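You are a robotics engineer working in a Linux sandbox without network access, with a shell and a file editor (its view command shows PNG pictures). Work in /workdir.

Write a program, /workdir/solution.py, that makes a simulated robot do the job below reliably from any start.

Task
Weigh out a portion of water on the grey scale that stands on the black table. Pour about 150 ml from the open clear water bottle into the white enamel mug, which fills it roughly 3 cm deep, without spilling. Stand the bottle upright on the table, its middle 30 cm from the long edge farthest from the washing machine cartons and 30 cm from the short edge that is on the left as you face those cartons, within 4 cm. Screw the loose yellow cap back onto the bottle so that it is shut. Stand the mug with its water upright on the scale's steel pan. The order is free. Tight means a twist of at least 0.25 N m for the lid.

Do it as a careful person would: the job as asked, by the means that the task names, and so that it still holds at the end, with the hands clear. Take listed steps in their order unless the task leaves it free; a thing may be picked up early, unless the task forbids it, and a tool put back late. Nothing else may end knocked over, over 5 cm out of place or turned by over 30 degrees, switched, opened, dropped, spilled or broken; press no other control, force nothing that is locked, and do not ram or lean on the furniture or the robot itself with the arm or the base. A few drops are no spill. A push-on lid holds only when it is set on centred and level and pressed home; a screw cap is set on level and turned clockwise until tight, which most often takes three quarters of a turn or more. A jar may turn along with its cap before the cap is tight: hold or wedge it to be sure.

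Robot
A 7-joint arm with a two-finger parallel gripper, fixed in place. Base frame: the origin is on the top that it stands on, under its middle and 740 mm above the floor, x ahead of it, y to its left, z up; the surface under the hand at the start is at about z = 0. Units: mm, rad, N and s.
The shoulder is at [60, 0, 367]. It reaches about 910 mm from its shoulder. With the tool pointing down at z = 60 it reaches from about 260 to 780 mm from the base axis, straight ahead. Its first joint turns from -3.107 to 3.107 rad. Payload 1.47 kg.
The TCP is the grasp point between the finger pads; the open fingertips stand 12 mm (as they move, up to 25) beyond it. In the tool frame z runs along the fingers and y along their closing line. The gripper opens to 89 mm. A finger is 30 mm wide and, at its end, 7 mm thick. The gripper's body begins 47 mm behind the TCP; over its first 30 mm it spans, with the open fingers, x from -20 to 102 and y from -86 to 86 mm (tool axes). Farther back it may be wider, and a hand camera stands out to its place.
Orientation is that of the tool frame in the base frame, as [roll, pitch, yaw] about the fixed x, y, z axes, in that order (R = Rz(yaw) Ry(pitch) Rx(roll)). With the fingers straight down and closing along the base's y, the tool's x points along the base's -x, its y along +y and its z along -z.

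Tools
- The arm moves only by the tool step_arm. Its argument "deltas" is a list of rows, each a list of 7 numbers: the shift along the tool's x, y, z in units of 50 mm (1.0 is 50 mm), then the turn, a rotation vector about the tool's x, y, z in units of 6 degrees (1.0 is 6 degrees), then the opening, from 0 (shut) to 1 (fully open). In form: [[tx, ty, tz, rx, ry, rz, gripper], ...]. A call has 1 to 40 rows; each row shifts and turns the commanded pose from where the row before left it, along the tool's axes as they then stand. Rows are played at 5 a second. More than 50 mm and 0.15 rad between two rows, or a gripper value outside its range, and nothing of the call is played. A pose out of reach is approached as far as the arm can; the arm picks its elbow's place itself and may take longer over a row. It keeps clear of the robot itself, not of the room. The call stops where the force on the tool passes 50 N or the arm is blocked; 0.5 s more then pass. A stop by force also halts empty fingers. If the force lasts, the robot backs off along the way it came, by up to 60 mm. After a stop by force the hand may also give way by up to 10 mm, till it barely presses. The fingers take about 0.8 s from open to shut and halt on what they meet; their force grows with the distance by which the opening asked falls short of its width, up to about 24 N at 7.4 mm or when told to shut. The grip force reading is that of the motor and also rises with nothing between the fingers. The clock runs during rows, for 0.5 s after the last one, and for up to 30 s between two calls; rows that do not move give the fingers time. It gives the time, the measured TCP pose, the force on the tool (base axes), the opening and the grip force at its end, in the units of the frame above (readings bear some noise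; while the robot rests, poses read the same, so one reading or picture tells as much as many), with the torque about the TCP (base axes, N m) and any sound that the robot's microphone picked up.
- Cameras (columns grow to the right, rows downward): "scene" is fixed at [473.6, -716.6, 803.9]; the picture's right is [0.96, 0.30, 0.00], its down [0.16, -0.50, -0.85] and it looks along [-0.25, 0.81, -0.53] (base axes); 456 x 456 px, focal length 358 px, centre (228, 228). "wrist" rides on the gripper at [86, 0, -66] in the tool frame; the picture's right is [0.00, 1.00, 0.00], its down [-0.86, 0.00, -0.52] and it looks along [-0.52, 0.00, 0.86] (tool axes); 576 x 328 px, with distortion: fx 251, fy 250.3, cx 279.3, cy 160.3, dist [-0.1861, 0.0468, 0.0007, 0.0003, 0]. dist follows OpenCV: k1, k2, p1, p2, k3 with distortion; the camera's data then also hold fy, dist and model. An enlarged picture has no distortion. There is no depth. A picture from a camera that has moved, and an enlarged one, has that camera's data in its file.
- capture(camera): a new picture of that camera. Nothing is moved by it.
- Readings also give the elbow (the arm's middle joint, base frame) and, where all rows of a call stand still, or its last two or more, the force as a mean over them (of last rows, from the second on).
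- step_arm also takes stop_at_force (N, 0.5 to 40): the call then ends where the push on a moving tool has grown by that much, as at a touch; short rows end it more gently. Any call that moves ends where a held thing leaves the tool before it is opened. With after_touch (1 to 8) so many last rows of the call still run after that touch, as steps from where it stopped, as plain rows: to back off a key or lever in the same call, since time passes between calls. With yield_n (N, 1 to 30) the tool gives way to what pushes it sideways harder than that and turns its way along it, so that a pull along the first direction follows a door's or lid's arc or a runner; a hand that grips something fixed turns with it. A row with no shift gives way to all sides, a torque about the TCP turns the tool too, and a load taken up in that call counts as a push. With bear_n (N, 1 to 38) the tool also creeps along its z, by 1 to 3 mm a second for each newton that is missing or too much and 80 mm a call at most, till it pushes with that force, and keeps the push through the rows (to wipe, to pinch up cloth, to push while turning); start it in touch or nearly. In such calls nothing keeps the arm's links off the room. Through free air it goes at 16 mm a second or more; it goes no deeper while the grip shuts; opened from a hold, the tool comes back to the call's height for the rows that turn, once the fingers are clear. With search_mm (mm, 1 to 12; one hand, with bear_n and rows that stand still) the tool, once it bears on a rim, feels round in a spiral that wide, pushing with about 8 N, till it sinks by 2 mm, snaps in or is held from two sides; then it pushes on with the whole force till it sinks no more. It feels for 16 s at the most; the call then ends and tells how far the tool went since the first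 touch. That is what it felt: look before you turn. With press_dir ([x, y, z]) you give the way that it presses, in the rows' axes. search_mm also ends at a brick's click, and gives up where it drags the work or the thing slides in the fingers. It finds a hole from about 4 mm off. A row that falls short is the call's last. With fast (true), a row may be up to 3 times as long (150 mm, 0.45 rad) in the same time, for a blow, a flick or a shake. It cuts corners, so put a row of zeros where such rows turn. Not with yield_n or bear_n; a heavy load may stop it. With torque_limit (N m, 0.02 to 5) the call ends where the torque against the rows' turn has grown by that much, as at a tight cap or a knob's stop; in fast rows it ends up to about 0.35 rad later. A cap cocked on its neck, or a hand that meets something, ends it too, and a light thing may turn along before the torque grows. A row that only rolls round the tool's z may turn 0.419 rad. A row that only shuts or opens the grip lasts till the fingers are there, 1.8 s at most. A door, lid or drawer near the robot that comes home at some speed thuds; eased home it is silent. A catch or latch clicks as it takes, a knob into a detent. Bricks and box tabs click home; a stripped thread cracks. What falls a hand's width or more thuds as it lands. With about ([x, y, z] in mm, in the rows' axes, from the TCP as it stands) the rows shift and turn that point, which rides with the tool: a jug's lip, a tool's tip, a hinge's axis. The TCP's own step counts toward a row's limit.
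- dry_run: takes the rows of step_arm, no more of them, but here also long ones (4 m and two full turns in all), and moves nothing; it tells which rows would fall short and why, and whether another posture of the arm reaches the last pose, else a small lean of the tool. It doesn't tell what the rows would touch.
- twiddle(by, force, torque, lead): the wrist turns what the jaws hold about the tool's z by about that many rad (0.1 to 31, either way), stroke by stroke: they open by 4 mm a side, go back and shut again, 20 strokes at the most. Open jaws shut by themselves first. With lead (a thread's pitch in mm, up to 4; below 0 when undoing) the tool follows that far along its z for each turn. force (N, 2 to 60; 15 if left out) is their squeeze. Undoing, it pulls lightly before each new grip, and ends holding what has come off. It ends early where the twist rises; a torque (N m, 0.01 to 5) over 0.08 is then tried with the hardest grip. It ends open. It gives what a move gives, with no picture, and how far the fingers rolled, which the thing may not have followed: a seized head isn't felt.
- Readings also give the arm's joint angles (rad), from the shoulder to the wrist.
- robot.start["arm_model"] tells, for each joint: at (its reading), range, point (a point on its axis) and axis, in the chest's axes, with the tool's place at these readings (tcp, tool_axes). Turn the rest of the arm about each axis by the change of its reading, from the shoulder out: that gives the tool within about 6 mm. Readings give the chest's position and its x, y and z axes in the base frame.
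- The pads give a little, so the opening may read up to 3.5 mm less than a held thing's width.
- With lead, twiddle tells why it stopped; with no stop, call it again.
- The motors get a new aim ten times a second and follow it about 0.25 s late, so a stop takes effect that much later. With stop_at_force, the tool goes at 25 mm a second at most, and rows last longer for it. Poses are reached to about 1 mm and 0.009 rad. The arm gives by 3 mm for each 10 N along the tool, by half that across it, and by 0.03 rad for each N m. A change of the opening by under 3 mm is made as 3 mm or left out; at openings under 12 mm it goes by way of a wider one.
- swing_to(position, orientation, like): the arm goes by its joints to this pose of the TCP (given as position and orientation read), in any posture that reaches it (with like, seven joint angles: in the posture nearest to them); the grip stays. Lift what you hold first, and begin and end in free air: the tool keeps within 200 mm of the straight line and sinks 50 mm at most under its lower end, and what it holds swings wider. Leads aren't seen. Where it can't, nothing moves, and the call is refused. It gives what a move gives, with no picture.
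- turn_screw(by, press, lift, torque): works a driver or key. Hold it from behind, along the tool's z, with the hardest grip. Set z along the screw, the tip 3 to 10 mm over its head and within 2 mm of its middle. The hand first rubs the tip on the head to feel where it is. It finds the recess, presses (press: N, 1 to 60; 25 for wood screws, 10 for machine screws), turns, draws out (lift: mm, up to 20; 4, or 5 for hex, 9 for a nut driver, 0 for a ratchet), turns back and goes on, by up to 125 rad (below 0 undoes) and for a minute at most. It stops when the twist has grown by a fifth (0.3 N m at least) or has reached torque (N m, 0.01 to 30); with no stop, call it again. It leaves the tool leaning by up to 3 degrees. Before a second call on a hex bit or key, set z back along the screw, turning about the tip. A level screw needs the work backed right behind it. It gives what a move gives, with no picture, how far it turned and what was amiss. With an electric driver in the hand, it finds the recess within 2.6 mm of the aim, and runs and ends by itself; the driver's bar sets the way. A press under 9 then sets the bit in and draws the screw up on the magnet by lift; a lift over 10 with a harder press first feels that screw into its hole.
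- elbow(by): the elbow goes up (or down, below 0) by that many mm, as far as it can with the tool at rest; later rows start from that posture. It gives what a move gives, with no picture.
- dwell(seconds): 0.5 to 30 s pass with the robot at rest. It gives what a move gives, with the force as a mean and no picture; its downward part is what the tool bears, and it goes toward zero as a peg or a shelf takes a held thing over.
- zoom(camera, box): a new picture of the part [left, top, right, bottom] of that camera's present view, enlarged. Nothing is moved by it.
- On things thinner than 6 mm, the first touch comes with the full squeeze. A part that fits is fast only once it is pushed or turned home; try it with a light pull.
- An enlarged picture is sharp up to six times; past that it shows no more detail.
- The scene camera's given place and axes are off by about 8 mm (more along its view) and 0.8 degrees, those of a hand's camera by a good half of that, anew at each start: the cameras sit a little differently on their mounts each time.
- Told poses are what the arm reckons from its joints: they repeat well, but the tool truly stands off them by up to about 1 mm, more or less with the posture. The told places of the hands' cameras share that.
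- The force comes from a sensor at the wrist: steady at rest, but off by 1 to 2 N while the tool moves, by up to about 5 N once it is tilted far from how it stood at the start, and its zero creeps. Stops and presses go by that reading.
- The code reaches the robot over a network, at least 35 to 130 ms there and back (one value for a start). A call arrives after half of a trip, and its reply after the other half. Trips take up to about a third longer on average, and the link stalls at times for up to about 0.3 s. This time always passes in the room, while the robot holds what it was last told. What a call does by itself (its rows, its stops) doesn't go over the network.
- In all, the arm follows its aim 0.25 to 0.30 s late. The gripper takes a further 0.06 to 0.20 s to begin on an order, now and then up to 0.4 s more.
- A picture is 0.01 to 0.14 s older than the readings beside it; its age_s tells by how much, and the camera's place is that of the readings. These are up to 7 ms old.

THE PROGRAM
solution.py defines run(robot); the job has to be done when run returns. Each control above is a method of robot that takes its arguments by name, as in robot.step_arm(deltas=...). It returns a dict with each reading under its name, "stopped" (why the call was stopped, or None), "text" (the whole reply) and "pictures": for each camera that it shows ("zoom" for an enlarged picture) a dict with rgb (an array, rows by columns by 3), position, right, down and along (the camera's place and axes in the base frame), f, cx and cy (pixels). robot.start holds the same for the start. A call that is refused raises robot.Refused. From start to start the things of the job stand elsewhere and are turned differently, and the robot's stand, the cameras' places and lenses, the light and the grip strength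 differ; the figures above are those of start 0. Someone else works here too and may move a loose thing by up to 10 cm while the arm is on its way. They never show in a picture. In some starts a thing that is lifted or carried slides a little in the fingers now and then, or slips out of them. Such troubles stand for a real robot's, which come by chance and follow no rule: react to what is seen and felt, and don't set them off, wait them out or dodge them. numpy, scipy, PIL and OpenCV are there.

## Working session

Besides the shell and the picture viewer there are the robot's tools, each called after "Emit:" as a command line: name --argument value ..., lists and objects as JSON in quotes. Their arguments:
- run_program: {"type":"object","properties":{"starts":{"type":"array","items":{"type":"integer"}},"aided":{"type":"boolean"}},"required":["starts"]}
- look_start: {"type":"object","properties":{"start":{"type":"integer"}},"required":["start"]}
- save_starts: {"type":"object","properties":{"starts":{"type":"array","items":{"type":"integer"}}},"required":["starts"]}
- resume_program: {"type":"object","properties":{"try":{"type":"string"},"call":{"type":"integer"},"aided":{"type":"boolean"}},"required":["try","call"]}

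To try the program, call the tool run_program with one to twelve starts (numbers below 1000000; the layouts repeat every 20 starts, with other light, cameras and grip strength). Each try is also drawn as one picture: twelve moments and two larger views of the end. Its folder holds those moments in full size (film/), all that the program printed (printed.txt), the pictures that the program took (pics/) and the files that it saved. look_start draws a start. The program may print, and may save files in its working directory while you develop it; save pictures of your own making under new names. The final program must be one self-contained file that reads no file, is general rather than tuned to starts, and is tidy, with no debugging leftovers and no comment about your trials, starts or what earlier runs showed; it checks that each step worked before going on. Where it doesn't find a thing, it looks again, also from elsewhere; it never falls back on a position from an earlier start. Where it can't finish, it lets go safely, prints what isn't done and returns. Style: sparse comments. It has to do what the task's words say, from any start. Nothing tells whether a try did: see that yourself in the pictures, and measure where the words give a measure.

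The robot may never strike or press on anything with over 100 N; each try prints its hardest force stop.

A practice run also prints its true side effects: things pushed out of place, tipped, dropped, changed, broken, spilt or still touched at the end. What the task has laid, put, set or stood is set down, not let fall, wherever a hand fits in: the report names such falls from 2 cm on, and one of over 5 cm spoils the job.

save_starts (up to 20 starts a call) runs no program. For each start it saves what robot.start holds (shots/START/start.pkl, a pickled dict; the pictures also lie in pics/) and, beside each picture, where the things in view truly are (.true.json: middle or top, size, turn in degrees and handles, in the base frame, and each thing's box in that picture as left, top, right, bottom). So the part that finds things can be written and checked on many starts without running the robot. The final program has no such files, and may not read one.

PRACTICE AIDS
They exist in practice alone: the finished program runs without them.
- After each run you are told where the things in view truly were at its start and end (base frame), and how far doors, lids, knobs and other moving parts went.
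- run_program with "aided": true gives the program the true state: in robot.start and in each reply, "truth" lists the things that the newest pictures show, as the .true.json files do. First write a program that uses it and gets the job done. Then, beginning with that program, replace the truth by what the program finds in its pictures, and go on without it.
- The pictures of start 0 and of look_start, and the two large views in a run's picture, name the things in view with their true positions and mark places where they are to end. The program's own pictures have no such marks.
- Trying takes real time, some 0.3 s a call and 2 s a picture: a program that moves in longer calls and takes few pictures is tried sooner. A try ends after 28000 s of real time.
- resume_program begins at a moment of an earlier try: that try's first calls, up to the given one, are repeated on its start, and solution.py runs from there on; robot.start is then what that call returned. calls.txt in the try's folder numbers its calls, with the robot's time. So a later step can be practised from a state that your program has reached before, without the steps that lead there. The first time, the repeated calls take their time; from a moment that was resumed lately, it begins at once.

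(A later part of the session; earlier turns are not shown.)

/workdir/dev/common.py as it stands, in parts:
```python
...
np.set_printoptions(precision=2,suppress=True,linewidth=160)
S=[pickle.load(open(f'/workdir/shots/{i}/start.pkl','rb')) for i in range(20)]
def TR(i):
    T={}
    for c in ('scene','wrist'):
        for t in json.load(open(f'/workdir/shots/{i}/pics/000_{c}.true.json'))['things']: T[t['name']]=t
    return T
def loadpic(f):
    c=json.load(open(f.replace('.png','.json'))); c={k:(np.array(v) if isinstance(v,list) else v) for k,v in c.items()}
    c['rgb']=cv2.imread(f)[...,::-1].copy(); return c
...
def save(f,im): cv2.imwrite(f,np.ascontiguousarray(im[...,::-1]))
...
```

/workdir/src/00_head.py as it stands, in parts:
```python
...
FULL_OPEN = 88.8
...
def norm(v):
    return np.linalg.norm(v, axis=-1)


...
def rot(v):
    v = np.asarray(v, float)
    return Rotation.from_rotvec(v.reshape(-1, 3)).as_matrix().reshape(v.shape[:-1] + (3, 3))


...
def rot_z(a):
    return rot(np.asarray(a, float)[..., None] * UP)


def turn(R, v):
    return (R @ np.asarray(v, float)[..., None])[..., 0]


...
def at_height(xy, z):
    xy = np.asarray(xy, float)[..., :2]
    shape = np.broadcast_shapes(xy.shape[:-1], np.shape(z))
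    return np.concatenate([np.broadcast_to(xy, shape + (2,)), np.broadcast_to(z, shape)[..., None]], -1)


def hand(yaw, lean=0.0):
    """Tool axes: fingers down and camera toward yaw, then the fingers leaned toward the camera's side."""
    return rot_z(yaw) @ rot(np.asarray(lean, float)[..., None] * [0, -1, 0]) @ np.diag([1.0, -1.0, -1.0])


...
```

Emit:
run_program --starts '[10,11,12,13,14,15,16,17,18,19]'

```text
start 10: the program ran to its end; ended at 31 s after 27 calls; force stops 0; side effects: none; picture: runs/022_start10/film.png
truly, at the start (base frame, mm): water bottle middle [605.0, 54.0, 107.0], turned 132.0 degrees; enamel mug middle [433.0, 261.0, 40.0], turned 112.0 degrees; packing table top [250.0, 295.0, 0.0], turned -180.0 degrees; shop scale pan top [250.0, 571.0, 105.0], turned 0.0 degrees; shop scale middle [250.0, 551.0, 210.0], turned 0.0 degrees; shop scale tare button middle [310.0, 407.0, 64.0], slid to -0.0 (shut 0.0, open 2.0)
truly, at the end (base frame, mm): water bottle middle [605.0, 54.0, 107.0], turned 132.0 degrees; enamel mug middle [433.0, 261.0, 40.0], turned 112.0 degrees; packing table top [250.0, 295.0, 0.0], turned -180.0 degrees; shop scale pan top [250.0, 571.0, 105.0], turned 0.0 degrees
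truly, parts that move: shop scale tare button slides from 0 (shut) to 2 (open) mm: -0 at the start, -0 to -0 on the way, -0 at the end

start 11: the program ran to its end; ended at 31 s after 27 calls; force stops 0; side effects: none; picture: runs/022_start11/film.png
truly, at the start (base frame, mm): water bottle middle [530.0, 80.0, 107.0], turned -96.0 degrees; enamel mug middle [505.0, -48.0, 40.0], turned -62.0 degrees; shop scale pan top [200.0, 403.0, 105.0], turned 0.0 degrees; shop scale middle [200.0, 383.0, 210.0], turned 0.0 degrees; shop scale tare button middle [260.0, 239.0, 64.0], slid to -0.0 (shut 0.0, open 2.0)
truly, at the end (base frame, mm): water bottle middle [530.0, 80.0, 107.0], turned -96.0 degrees; enamel mug middle [505.0, -48.0, 40.0], turned -62.0 degrees; shop scale pan top [200.0, 403.0, 105.0], turned 0.0 degrees
truly, parts that move: shop scale tare button slides from 0 (shut) to 2 (open) mm: -0 at the start, -0 to -0 on the way, -0 at the end

start 12: the program ran to its end; ended at 35 s after 29 calls; force stops 0; side effects: none; picture: runs/022_start12/film.png
truly, at the start (base frame, mm): water bottle middle [731.0, 155.0, 107.0], turned -85.0 degrees; enamel mug middle [408.0, 275.0, 40.0], turned -11.0 degrees; packing table top [250.0, 295.0, 0.0], turned 180.0 degrees; shop scale pan top [250.0, 599.0, 98.0], turned 0.0 degrees; lid middle [490.0, 120.0, 7.0], turned 180.0 degrees
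truly, at the end (base frame, mm): water bottle middle [731.0, 155.0, 107.0], turned -85.0 degrees; enamel mug middle [408.0, 275.0, 40.0], turned -11.0 degrees; packing table top [250.0, 295.0, 0.0], turned 180.0 degrees; shop scale pan top [250.0, 599.0, 98.0], turned 0.0 degrees

start 13: the program ran to its end; ended at 29 s after 27 calls; force stops 0; side effects: none; picture: runs/022_start13/film.png
truly, at the start (base frame, mm): water bottle middle [361.0, 288.0, 107.0], turned 33.0 degrees; enamel mug middle [658.0, 65.0, 40.0], turned 133.0 degrees; shop scale pan top [442.0, -194.0, 105.0], turned 135.0 degrees
truly, at the end (base frame, mm): water bottle middle [361.0, 288.0, 107.0], turned 33.0 degrees; enamel mug middle [658.0, 65.0, 40.0], turned 133.0 degrees; shop scale pan top [442.0, -194.0, 105.0], turned 135.0 degrees

start 14: the program ran to its end; ended at 30 s after 27 calls; force stops 0; side effects: none; picture: runs/022_start14/film.png
truly, at the start (base frame, mm): water bottle middle [701.0, 99.0, 107.0], turned -38.0 degrees; enamel mug middle [585.0, 118.0, 40.0], turned 76.0 degrees; packing table top [250.0, 245.0, 0.0], turned -180.0 degrees; shop scale pan top [250.0, 415.0, 105.0], turned 0.0 degrees; shop scale middle [250.0, 395.0, 210.0], turned 0.0 degrees; shop scale tare button middle [310.0, 251.0, 64.0], slid to -0.0 (shut 0.0, open 2.0)
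truly, at the end (base frame, mm): water bottle middle [701.0, 99.0, 107.0], turned -38.0 degrees; enamel mug middle [585.0, 118.0, 40.0], turned 76.0 degrees; packing table top [250.0, 245.0, 0.0], turned -180.0 degrees; shop scale pan top [250.0, 415.0, 105.0], turned 0.0 degrees
truly, parts that move: shop scale tare button slides from 0 (shut) to 2 (open) mm: -0 at the start, -0 to -0 on the way, -0 at the end

start 15: the program ran to its end; ended at 29 s after 28 calls; force stops 0; side effects: none; picture: runs/022_start15/film.png
truly, at the start (base frame, mm): water bottle middle [556.0, 236.0, 107.0], turned 74.0 degrees; enamel mug middle [642.0, 25.0, 40.0], turned 46.0 degrees; shop scale pan top [384.0, -252.0, 105.0], turned 135.0 degrees; shop scale tare button middle [457.0, -94.0, 64.0], slid to -0.0 (shut 0.0, open 2.0); shop scale middle [398.0, -238.0, 210.0], turned 135.0 degrees
truly, at the end (base frame, mm): water bottle middle [556.0, 236.0, 107.0], turned 74.0 degrees; enamel mug middle [642.0, 25.0, 40.0], turned 46.0 degrees; shop scale pan top [384.0, -252.0, 105.0], turned 135.0 degrees
truly, parts that move: shop scale tare button slides from 0 (shut) to 2 (open) mm: -0 at the start, -0 to -0 on the way, -0 at the end

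start 16: the program ran to its end; ended at 32 s after 27 calls; force stops 0; side effects: none; picture: runs/022_start16/film.png
truly, at the start (base frame, mm): water bottle middle [194.0, 240.0, 107.0], turned -129.0 degrees; enamel mug middle [658.0, 2.0, 40.0], turned 167.0 degrees; shop scale pan top [447.0, -189.0, 105.0], turned 135.0 degrees; shop scale tare button middle [520.0, -31.0, 64.0], slid to -0.0 (shut 0.0, open 2.0); shop scale middle [461.0, -175.0, 210.0], turned 135.0 degrees; lid middle [452.0, 156.0, 7.0], turned -45.0 degrees
truly, at the end (base frame, mm): water bottle middle [194.0, 240.0, 107.0], turned -129.0 degrees; enamel mug middle [658.0, 2.0, 40.0], turned 167.0 degrees; shop scale pan top [447.0, -189.0, 105.0], turned 135.0 degrees
truly, parts that move: shop scale tare button slides from 0 (shut) to 2 (open) mm: -0 at the start, -0 to -0 on the way, -0 at the end

start 17: the program ran to its end; ended at 32 s after 28 calls; force stops 0; side effects: none; picture: runs/022_start17/film.png
truly, at the start (base frame, mm): water bottle middle [194.0, -295.0, 107.0], turned -24.0 degrees; enamel mug middle [395.0, 258.0, 40.0], turned 39.0 degrees; packing table top [491.0, 74.0, 0.0], turned 45.0 degrees; shop scale pan top [625.0, -59.0, 105.0], turned -135.0 degrees; shop scale tare button middle [467.0, 14.0, 64.0], slid to -0.0 (shut 0.0, open 2.0); shop scale middle [611.0, -45.0, 210.0], turned -135.0 degrees
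truly, at the end (base frame, mm): water bottle middle [194.0, -295.0, 107.0], turned -24.0 degrees; enamel mug middle [395.0, 258.0, 40.0], turned 39.0 degrees; packing table top [491.0, 74.0, 0.0], turned 45.0 degrees; shop scale pan top [625.0, -59.0, 105.0], turned -135.0 degrees
truly, parts that move: shop scale tare button slides from 0 (shut) to 2 (open) mm: -0 at the start, -0 to -0 on the way, -0 at the end

start 18: the program ran to its end; ended at 30 s after 27 calls; force stops 0; side effects: none; picture: runs/022_start18/film.png
truly, at the start (base frame, mm): water bottle middle [284.0, 62.0, 107.0], turned 48.0 degrees; enamel mug middle [518.0, -143.0, 40.0], turned 50.0 degrees; shop scale pan top [229.0, -407.0, 105.0], turned 135.0 degrees
truly, at the end (base frame, mm): water bottle middle [284.0, 62.0, 107.0], turned 48.0 degrees; enamel mug middle [518.0, -143.0, 40.0], turned 50.0 degrees; shop scale pan top [229.0, -407.0, 105.0], turned 135.0 degrees

start 19: the program ran to its end; ended at 30 s after 27 calls; force stops 0; side effects: none; picture: runs/022_start19/film.png
truly, at the start (base frame, mm): water bottle middle [715.0, 109.0, 107.0], turned -86.0 degrees; enamel mug middle [265.0, 196.0, 40.0], turned -21.0 degrees; packing table top [250.0, 245.0, 0.0], turned 180.0 degrees; shop scale pan top [250.0, 546.0, 98.0], turned 0.0 degrees; lid middle [490.0, 70.0, 7.0], turned 180.0 degrees
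truly, at the end (base frame, mm): water bottle middle [715.0, 109.0, 107.0], turned -86.0 degrees; enamel mug middle [265.0, 196.0, 40.0], turned -21.0 degrees; packing table top [250.0, 245.0, 0.0], turned 180.0 degrees; shop scale pan top [250.0, 546.0, 98.0], turned 0.0 degrees
```

```bash
cd /workdir && cat > dev/sv.py <<'EOF'
import glob, sys, time
exec(open('/workdir/dev/common.py').read())
def rundir(i): return f'/workdir/runs/{"021" if i<10 else "022"}_start{i}'
def survey(i): return [loadpic(f) for f in sorted(glob.glob(rundir(i)+'/pics/*_wrist.png'))[1:]]
EOF
cat > dev/t6.py <<'EOF'
exec(open('/workdir/dev/sv.py').read())
ims=[]
for i in range(20):
    V=survey(i); ims.append(V[3]['rgb'])
ims=[cv2.resize(m,None,fx=.75,fy=.75,interpolation=cv2.INTER_AREA) for m in ims]
save('dev/v.png',np.vstack([np.hstack(ims[r:r+4]) for r in range(0,20,4)]))
for i in range(20):
    T=TR(i); print(i,{k[:12]:(v.get('centre',v.get('top'))[:2],v.get('yaw')) for k,v in T.items() if k in('packing table','lid','shop scale pan')})
EOF
python dev/t6.py
```

```text
0 {'shop scale p': ([250.0, 407.0], 0.0), 'lid': ([490.0, 120.0], 180.0)}
1 {'shop scale p': ([200.0, 445.0], 0.0), 'lid': ([440.0, 120.0], 180.0)}
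2 {'shop scale p': ([192.0, -450.0], 90.0)}
3 {'shop scale p': ([250.0, 450.0], 0.0)}
4 {'shop scale p': ([200.0, 475.0], 0.0), 'lid': ([440.0, 120.0], 180.0)}
5 {'shop scale p': ([230.0, -406.0], 135.0), 'lid': ([240.0, -56.0], -45.0)}
6 {'shop scale p': ([250.0, 447.0], 0.0), 'lid': ([490.0, 70.0], 180.0)}
7 {'shop scale p': ([458.0, -178.0], 135.0)}
8 {'shop scale p': ([192.0, 450.0], 90.0)}
9 {'shop scale p': ([450.0, -224.0], -180.0)}
10 {'packing tabl': ([250.0, 295.0], -180.0), 'shop scale p': ([250.0, 571.0], 0.0)}
11 {'shop scale p': ([200.0, 403.0], 0.0)}
12 {'packing tabl': ([250.0, 295.0], 180.0), 'shop scale p': ([250.0, 599.0], 0.0), 'lid': ([490.0, 120.0], 180.0)}
13 {'shop scale p': ([442.0, -194.0], 135.0)}
14 {'packing tabl': ([250.0, 245.0], -180.0), 'shop scale p': ([250.0, 415.0], 0.0)}
15 {'shop scale p': ([384.0, -252.0], 135.0)}
16 {'shop scale p': ([447.0, -189.0], 135.0), 'lid': ([452.0, 156.0], -45.0)}
17 {'packing tabl': ([491.0, 74.0], 45.0), 'shop scale p': ([625.0, -59.0], -135.0)}
18 {'shop scale p': ([229.0, -407.0], 135.0)}
19 {'packing tabl': ([250.0, 245.0], 180.0), 'shop scale p': ([250.0, 546.0], 0.0), 'lid': ([490.0, 70.0], 180.0)}
```

View /workdir/dev/v.png

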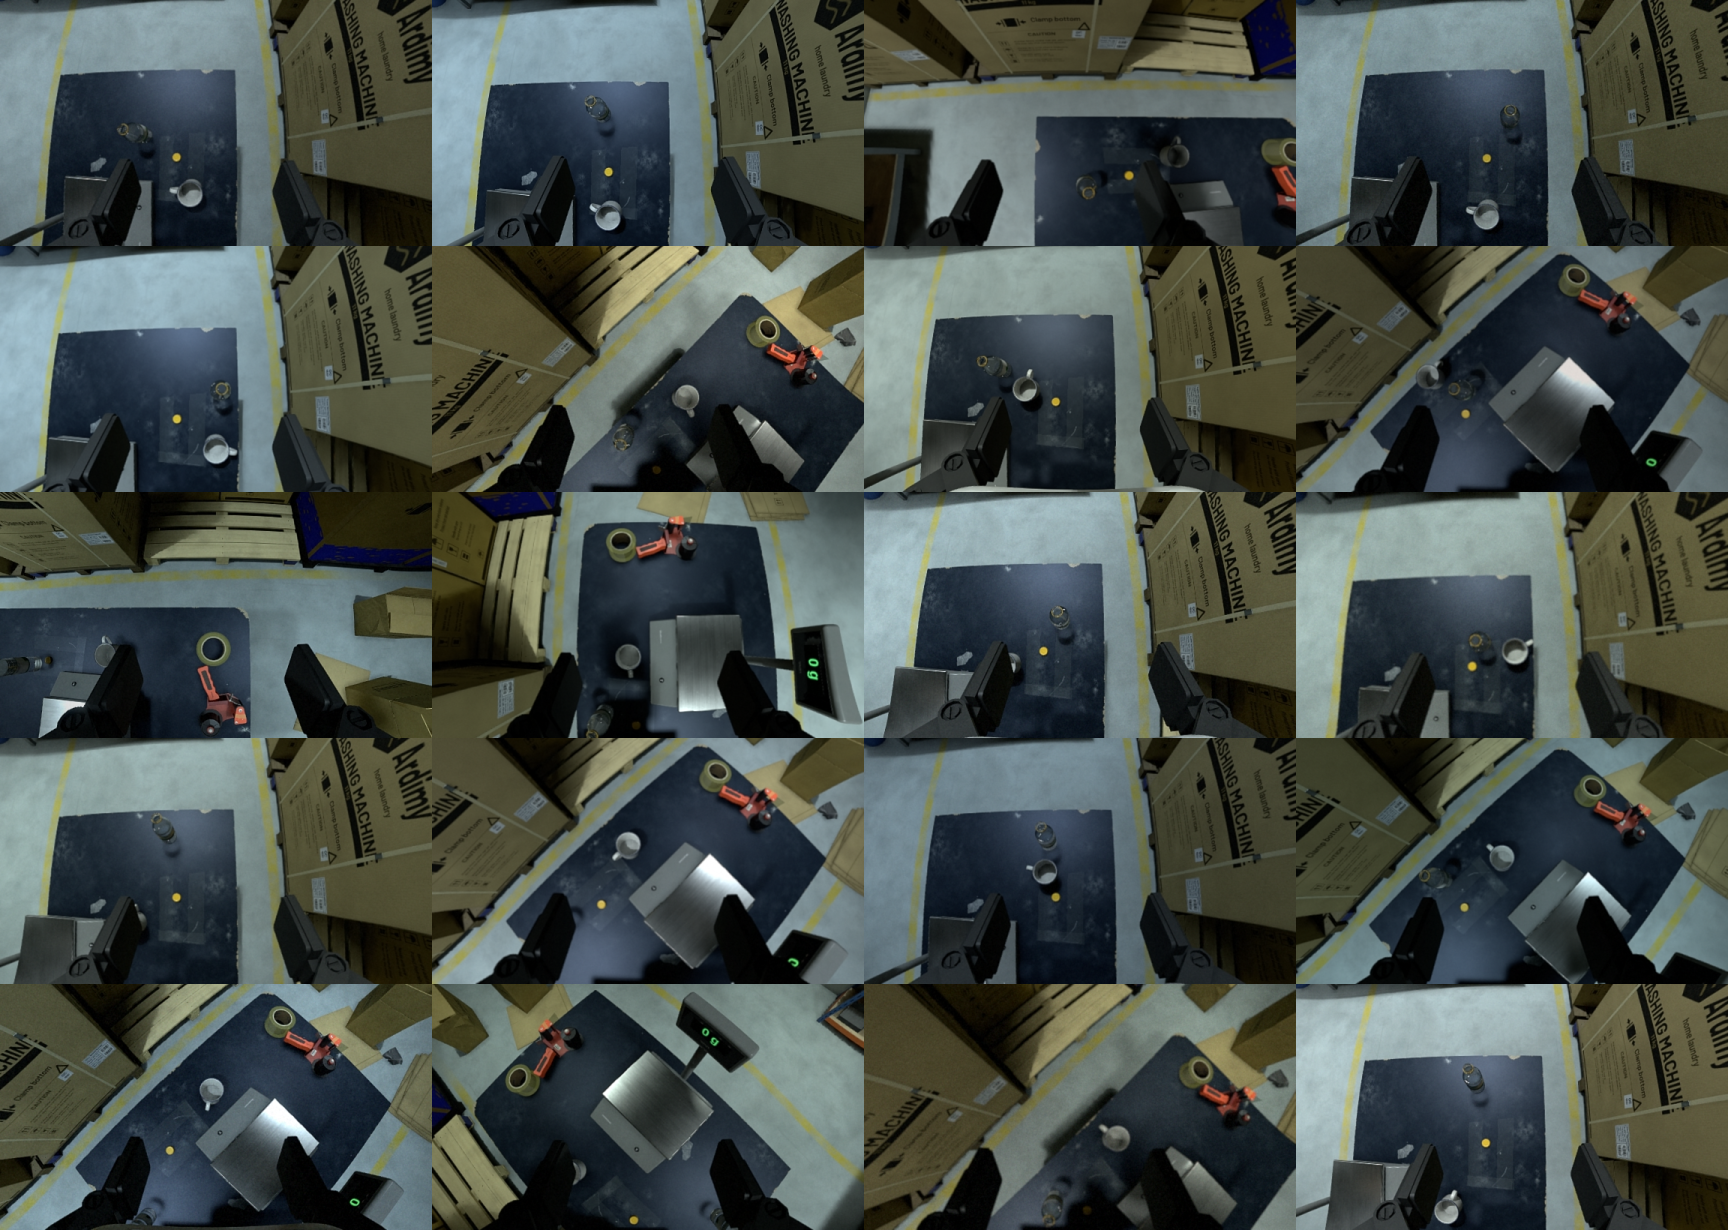

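```bash
cd /workdir && cat > src/30_view.py <<'EOF'


# ---------------------------------------------------------------- pictures

CAMERA = np.array([86.4, 0.0, -66.0])
CAMERA_AXES = np.array([[0, -0.8562, -0.5167], [1, 0, 0], [0, -0.5167, 0.8562]])


class View:
    """A picture of the wrist camera. mount is the correction of its told place: shift, turn and focal length."""

    def __init__(self, picture, mount, width=FULL_OPEN):
        self.rgb = np.asarray(picture["rgb"], np.float32)
        self.told = np.array(picture["position"], float)
        self.told_axes = Rotation.from_matrix(np.array([picture[k] for k in ("right", "down", "along")]).T).as_matrix()
        self.focal = np.array([picture["f"], picture.get("fy") or picture["f"]], float)
        self.centre = np.array([picture["cx"], picture["cy"]], float)
        self.dist = np.zeros(5) if picture.get("dist") is None else np.array(picture["dist"], float)
        self.mount = mount
        self.width = width

    @property
    def position(self):
        return self.told + self.told_axes @ self.mount[:3]

    @property
    def axes(self):
        return self.told_axes @ rot(self.mount[3:6])

    def project(self, points):
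        d = (points - self.position) @ self.axes
        depth = np.where(d[..., 2] > 0.3 * norm(d), d[..., 2], np.nan)
        x, y = d[..., 0] / depth, d[..., 1] / depth
        k1, k2, p1, p2, k3 = self.dist
        r2 = x * x + y * y
        k = 1 + r2 * (k1 + r2 * (k2 + r2 * k3))
        bent = np.stack([x * k + 2 * p1 * x * y + p2 * (r2 + 2 * x * x), y * k + p1 * (r2 + 2 * y * y) + 2 * p2 * x * y], -1)
        return bent * self.focal * (1 + self.mount[6]) + self.centre

    def hidden(self, points):
        """Which points lie behind the hand."""
        d = (points - self.position) @ self.axes @ CAMERA_AXES.T
        eye = CAMERA + CAMERA_AXES @ self.mount[:3]
        slack = 3 if self.mount.any() else 9
        tip = 25 - 13 * (self.width / FULL_OPEN) ** 2.5 + slack
        hidden = np.zeros(points.shape[:-1], bool)
        for x in (15 + slack, 5, -5, -15 - slack):
            t = (x - eye[0]) / np.minimum(d[..., 0], -1e-6)
            y, z = np.abs(eye[1] + t * d[..., 1]) - self.width / 2, eye[2] + t * d[..., 2]
            hidden |= (t < 1) & (z < tip) & ((y > -slack) | (z < slack - 44)) & (y < 8 + slack + 0.45 * (tip - z))
        return hidden

    def sample(self, image, points):
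        """The image's values at these points of the room; nan where they can't be seen."""
        uv = self.project(points)
        seen = np.all((uv >= 1) & (uv <= np.array(image.shape[1::-1]) - 2), -1) & ~self.hidden(points)
        uv = np.where(seen[..., None], uv, 0).astype(np.float32).reshape(-1, points.shape[-2], 2)
        values = cv2.remap(image, uv, None, cv2.INTER_LINEAR).reshape(seen.shape + image.shape[2:])
        values[~seen] = np.nan
        return values


class Map:
    """A level grid of points."""

    def __init__(self, centre, half, step):
        self.step = step
        ticks = np.arange(-round(half / step), round(half / step) + 1) * step
        self.xy = np.asarray(centre, float)[:2] + np.stack(np.meshgrid(ticks, ticks), -1)

    def layers(self, views, channel, z):
        points = at_height(self.xy, z)
        return np.array([view.sample(channel(view.rgb), points) for view in views])

    def read(self, layer, xy):
        uv = ((xy - self.xy[0, 0]) / self.step).astype(np.float32).reshape(-1, xy.shape[-2], 2)
        return cv2.remap(layer, uv, None, cv2.INTER_LINEAR, borderValue=np.nan).reshape(xy.shape[:-1])


def quantile(values, share=0.5, least=1):
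    """Along the first axis, leaving out what wasn't seen."""
    values = np.sort(values, 0)
    count = np.isfinite(values).sum(0)
    place = np.maximum(count - 1, 0) * share
    low, high = (np.take_along_axis(values, k.astype(int)[None], 0)[0] for k in (np.floor(place), np.ceil(place)))
    return np.where(count >= least, low + (high - low) * (place % 1), np.nan).astype(np.float32)


def lightness(rgb):
    return np.log(rgb[..., 0] + rgb[..., 1] + 16)


def yellowness(rgb):
    r, g, b = np.moveaxis(rgb, -1, 0)
    return (np.minimum(r, 1.3 * g) - b) / (r + b + 24)
EOF
cat > dev/lib.py <<'EOF'
import glob, sys, time, json, pickle
for f in sorted(glob.glob('/workdir/src/*.py')): exec(compile(open(f).read(),f,'exec'))
np.set_printoptions(precision=2,suppress=True,linewidth=160)
def loadpic(f):
    c=json.load(open(f.replace('.png','.json'))); c['rgb']=cv2.imread(f)[...,::-1].copy(); return c
def save(f,im): cv2.imwrite(f,np.ascontiguousarray(np.clip(np.nan_to_num(im),0,255).astype(np.uint8)[...,::-1]))
def rundir(i): return f'/workdir/runs/{"021" if i<10 else "022"}_start{i}'
def survey_views(i,mount=None):
    mount=np.zeros(7) if mount is None else mount
    return [View(loadpic(f),mount) for f in sorted(glob.glob(rundir(i)+'/pics/*_wrist.png'))[1:]]
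def tile(ims,cols):
    ims=[np.dstack([m]*3) if m.ndim==2 else m for m in ims]
    H=max(m.shape[0] for m in ims); W=max(m.shape[1] for m in ims)
    ims=[np.pad(np.nan_to_num(m),((0,H-m.shape[0]+2),(0,W-m.shape[1]+2),(0,0))) for m in ims]
    while len(ims)%cols: ims.append(np.zeros_like(ims[0]))
    return np.vstack([np.hstack(ims[r:r+cols]) for r in range(0,len(ims),cols)])
def TR(i):
    T={}
    for c in ('scene','wrist'):
        for t in json.load(open(f'/workdir/shots/{i}/pics/000_{c}.true.json'))['things']: T[t['name']]=t
    return T
def START(i): return pickle.load(open(f'/workdir/shots/{i}/start.pkl','rb'))
EOF
cat > dev/t6.py <<'EOF'
exec(open('/workdir/dev/lib.py').read())
ims=[]
M=Map((300,0),1100,4)
for i in (0,2,5,8,9,17):
    V=survey_views(i); t=time.time()
    m=quantile(M.layers(V,lambda x:x,0)); print(time.time()-t)
    ims.append(255*(m[::-1]/255)**.7)
save('dev/v.png',tile(ims,3))
EOF
python dev/t6.py
```

```text
0.8038599491119385
0.6880514621734619
0.6429567337036133
0.5545718669891357
0.5599958896636963
0.575941801071167
```

View /workdir/dev/v.png

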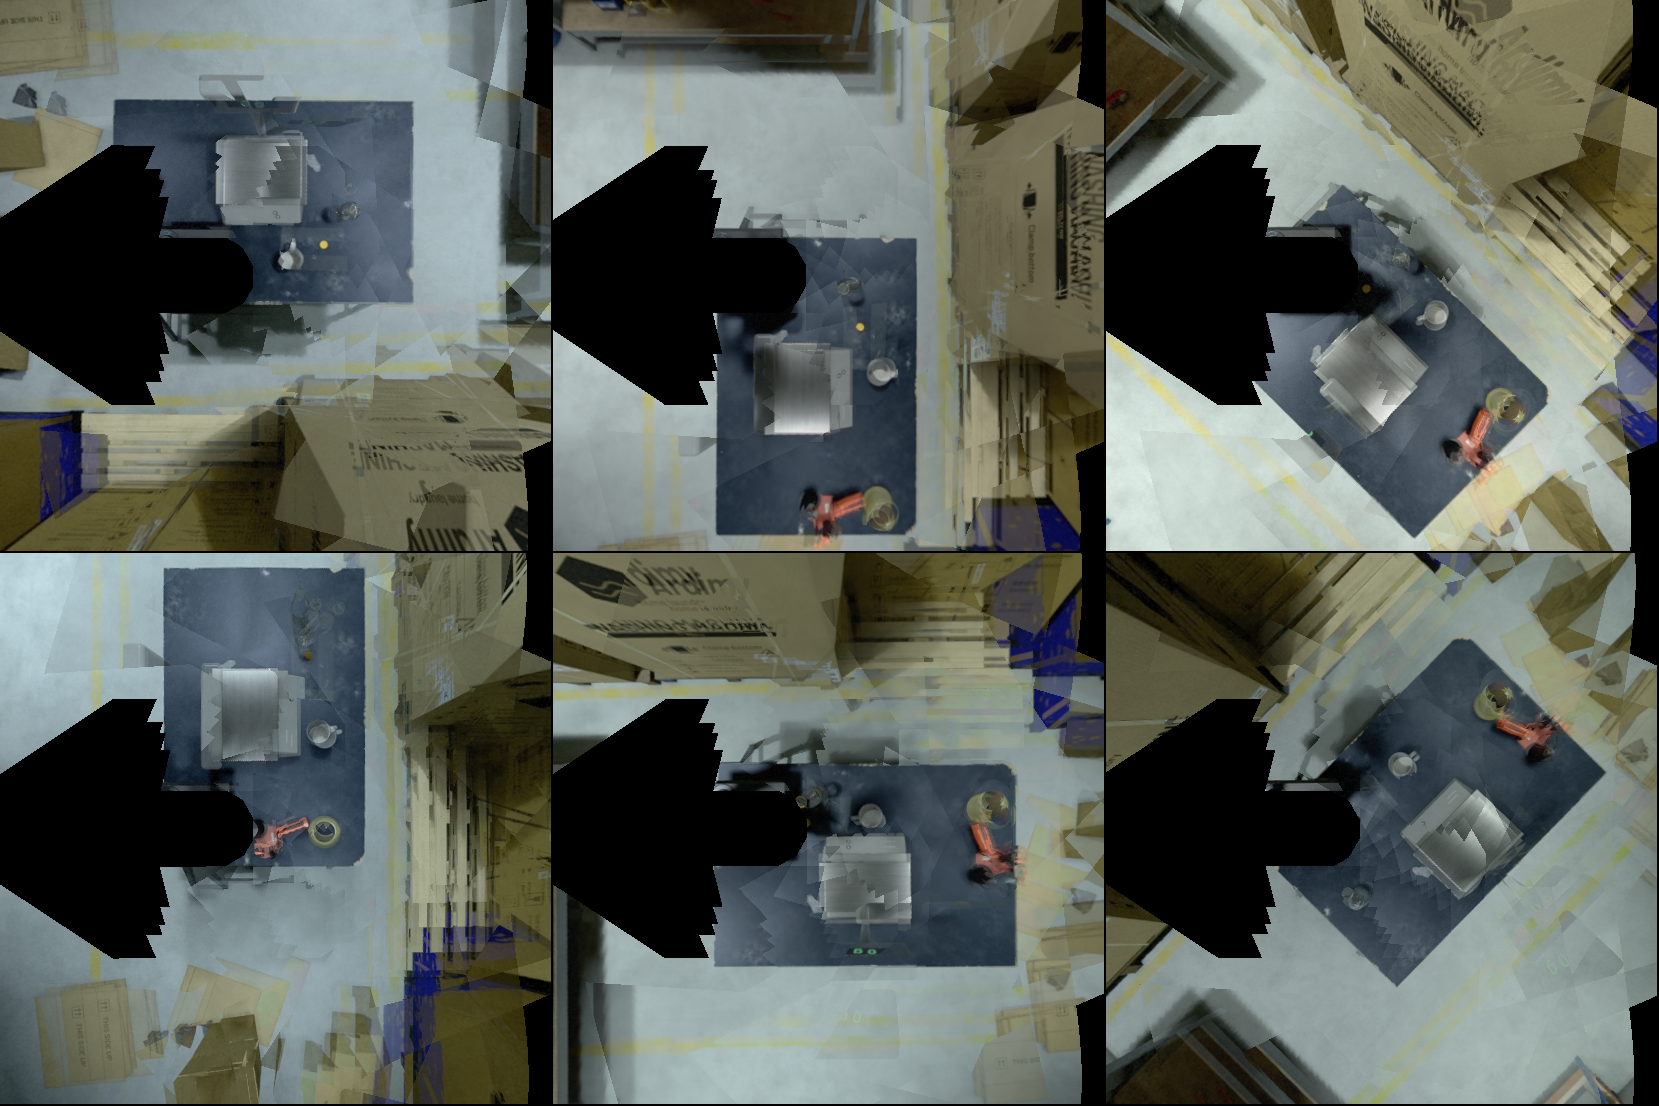

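```bash
cd /workdir && cat > dev/t6.py <<'EOF'
exec(open('/workdir/dev/lib.py').read())
ims=[]
for i in (0,2,5,9,12,17):
    V=survey_views(i); T=TR(i)['shop scale pan']
    M=Map((0,0),270,2); M.xy=turn(rot_z(np.radians(T['yaw']))[:2,:2],M.xy)+T['top'][:2]
    L=M.layers(V,lambda x:x,105); n=np.isfinite(L[...,0]).mean((1,2)); o=np.argsort(-n)[:3]
    row=[quantile(L),quantile(M.layers(V,lambda x:x,50)),*L[o]]
    ims+= [255*(m[::-1]/255)**.7 for m in row]
save('dev/v.png',tile(ims,5))
EOF
python dev/t6.py
```

```text
(no output)
```

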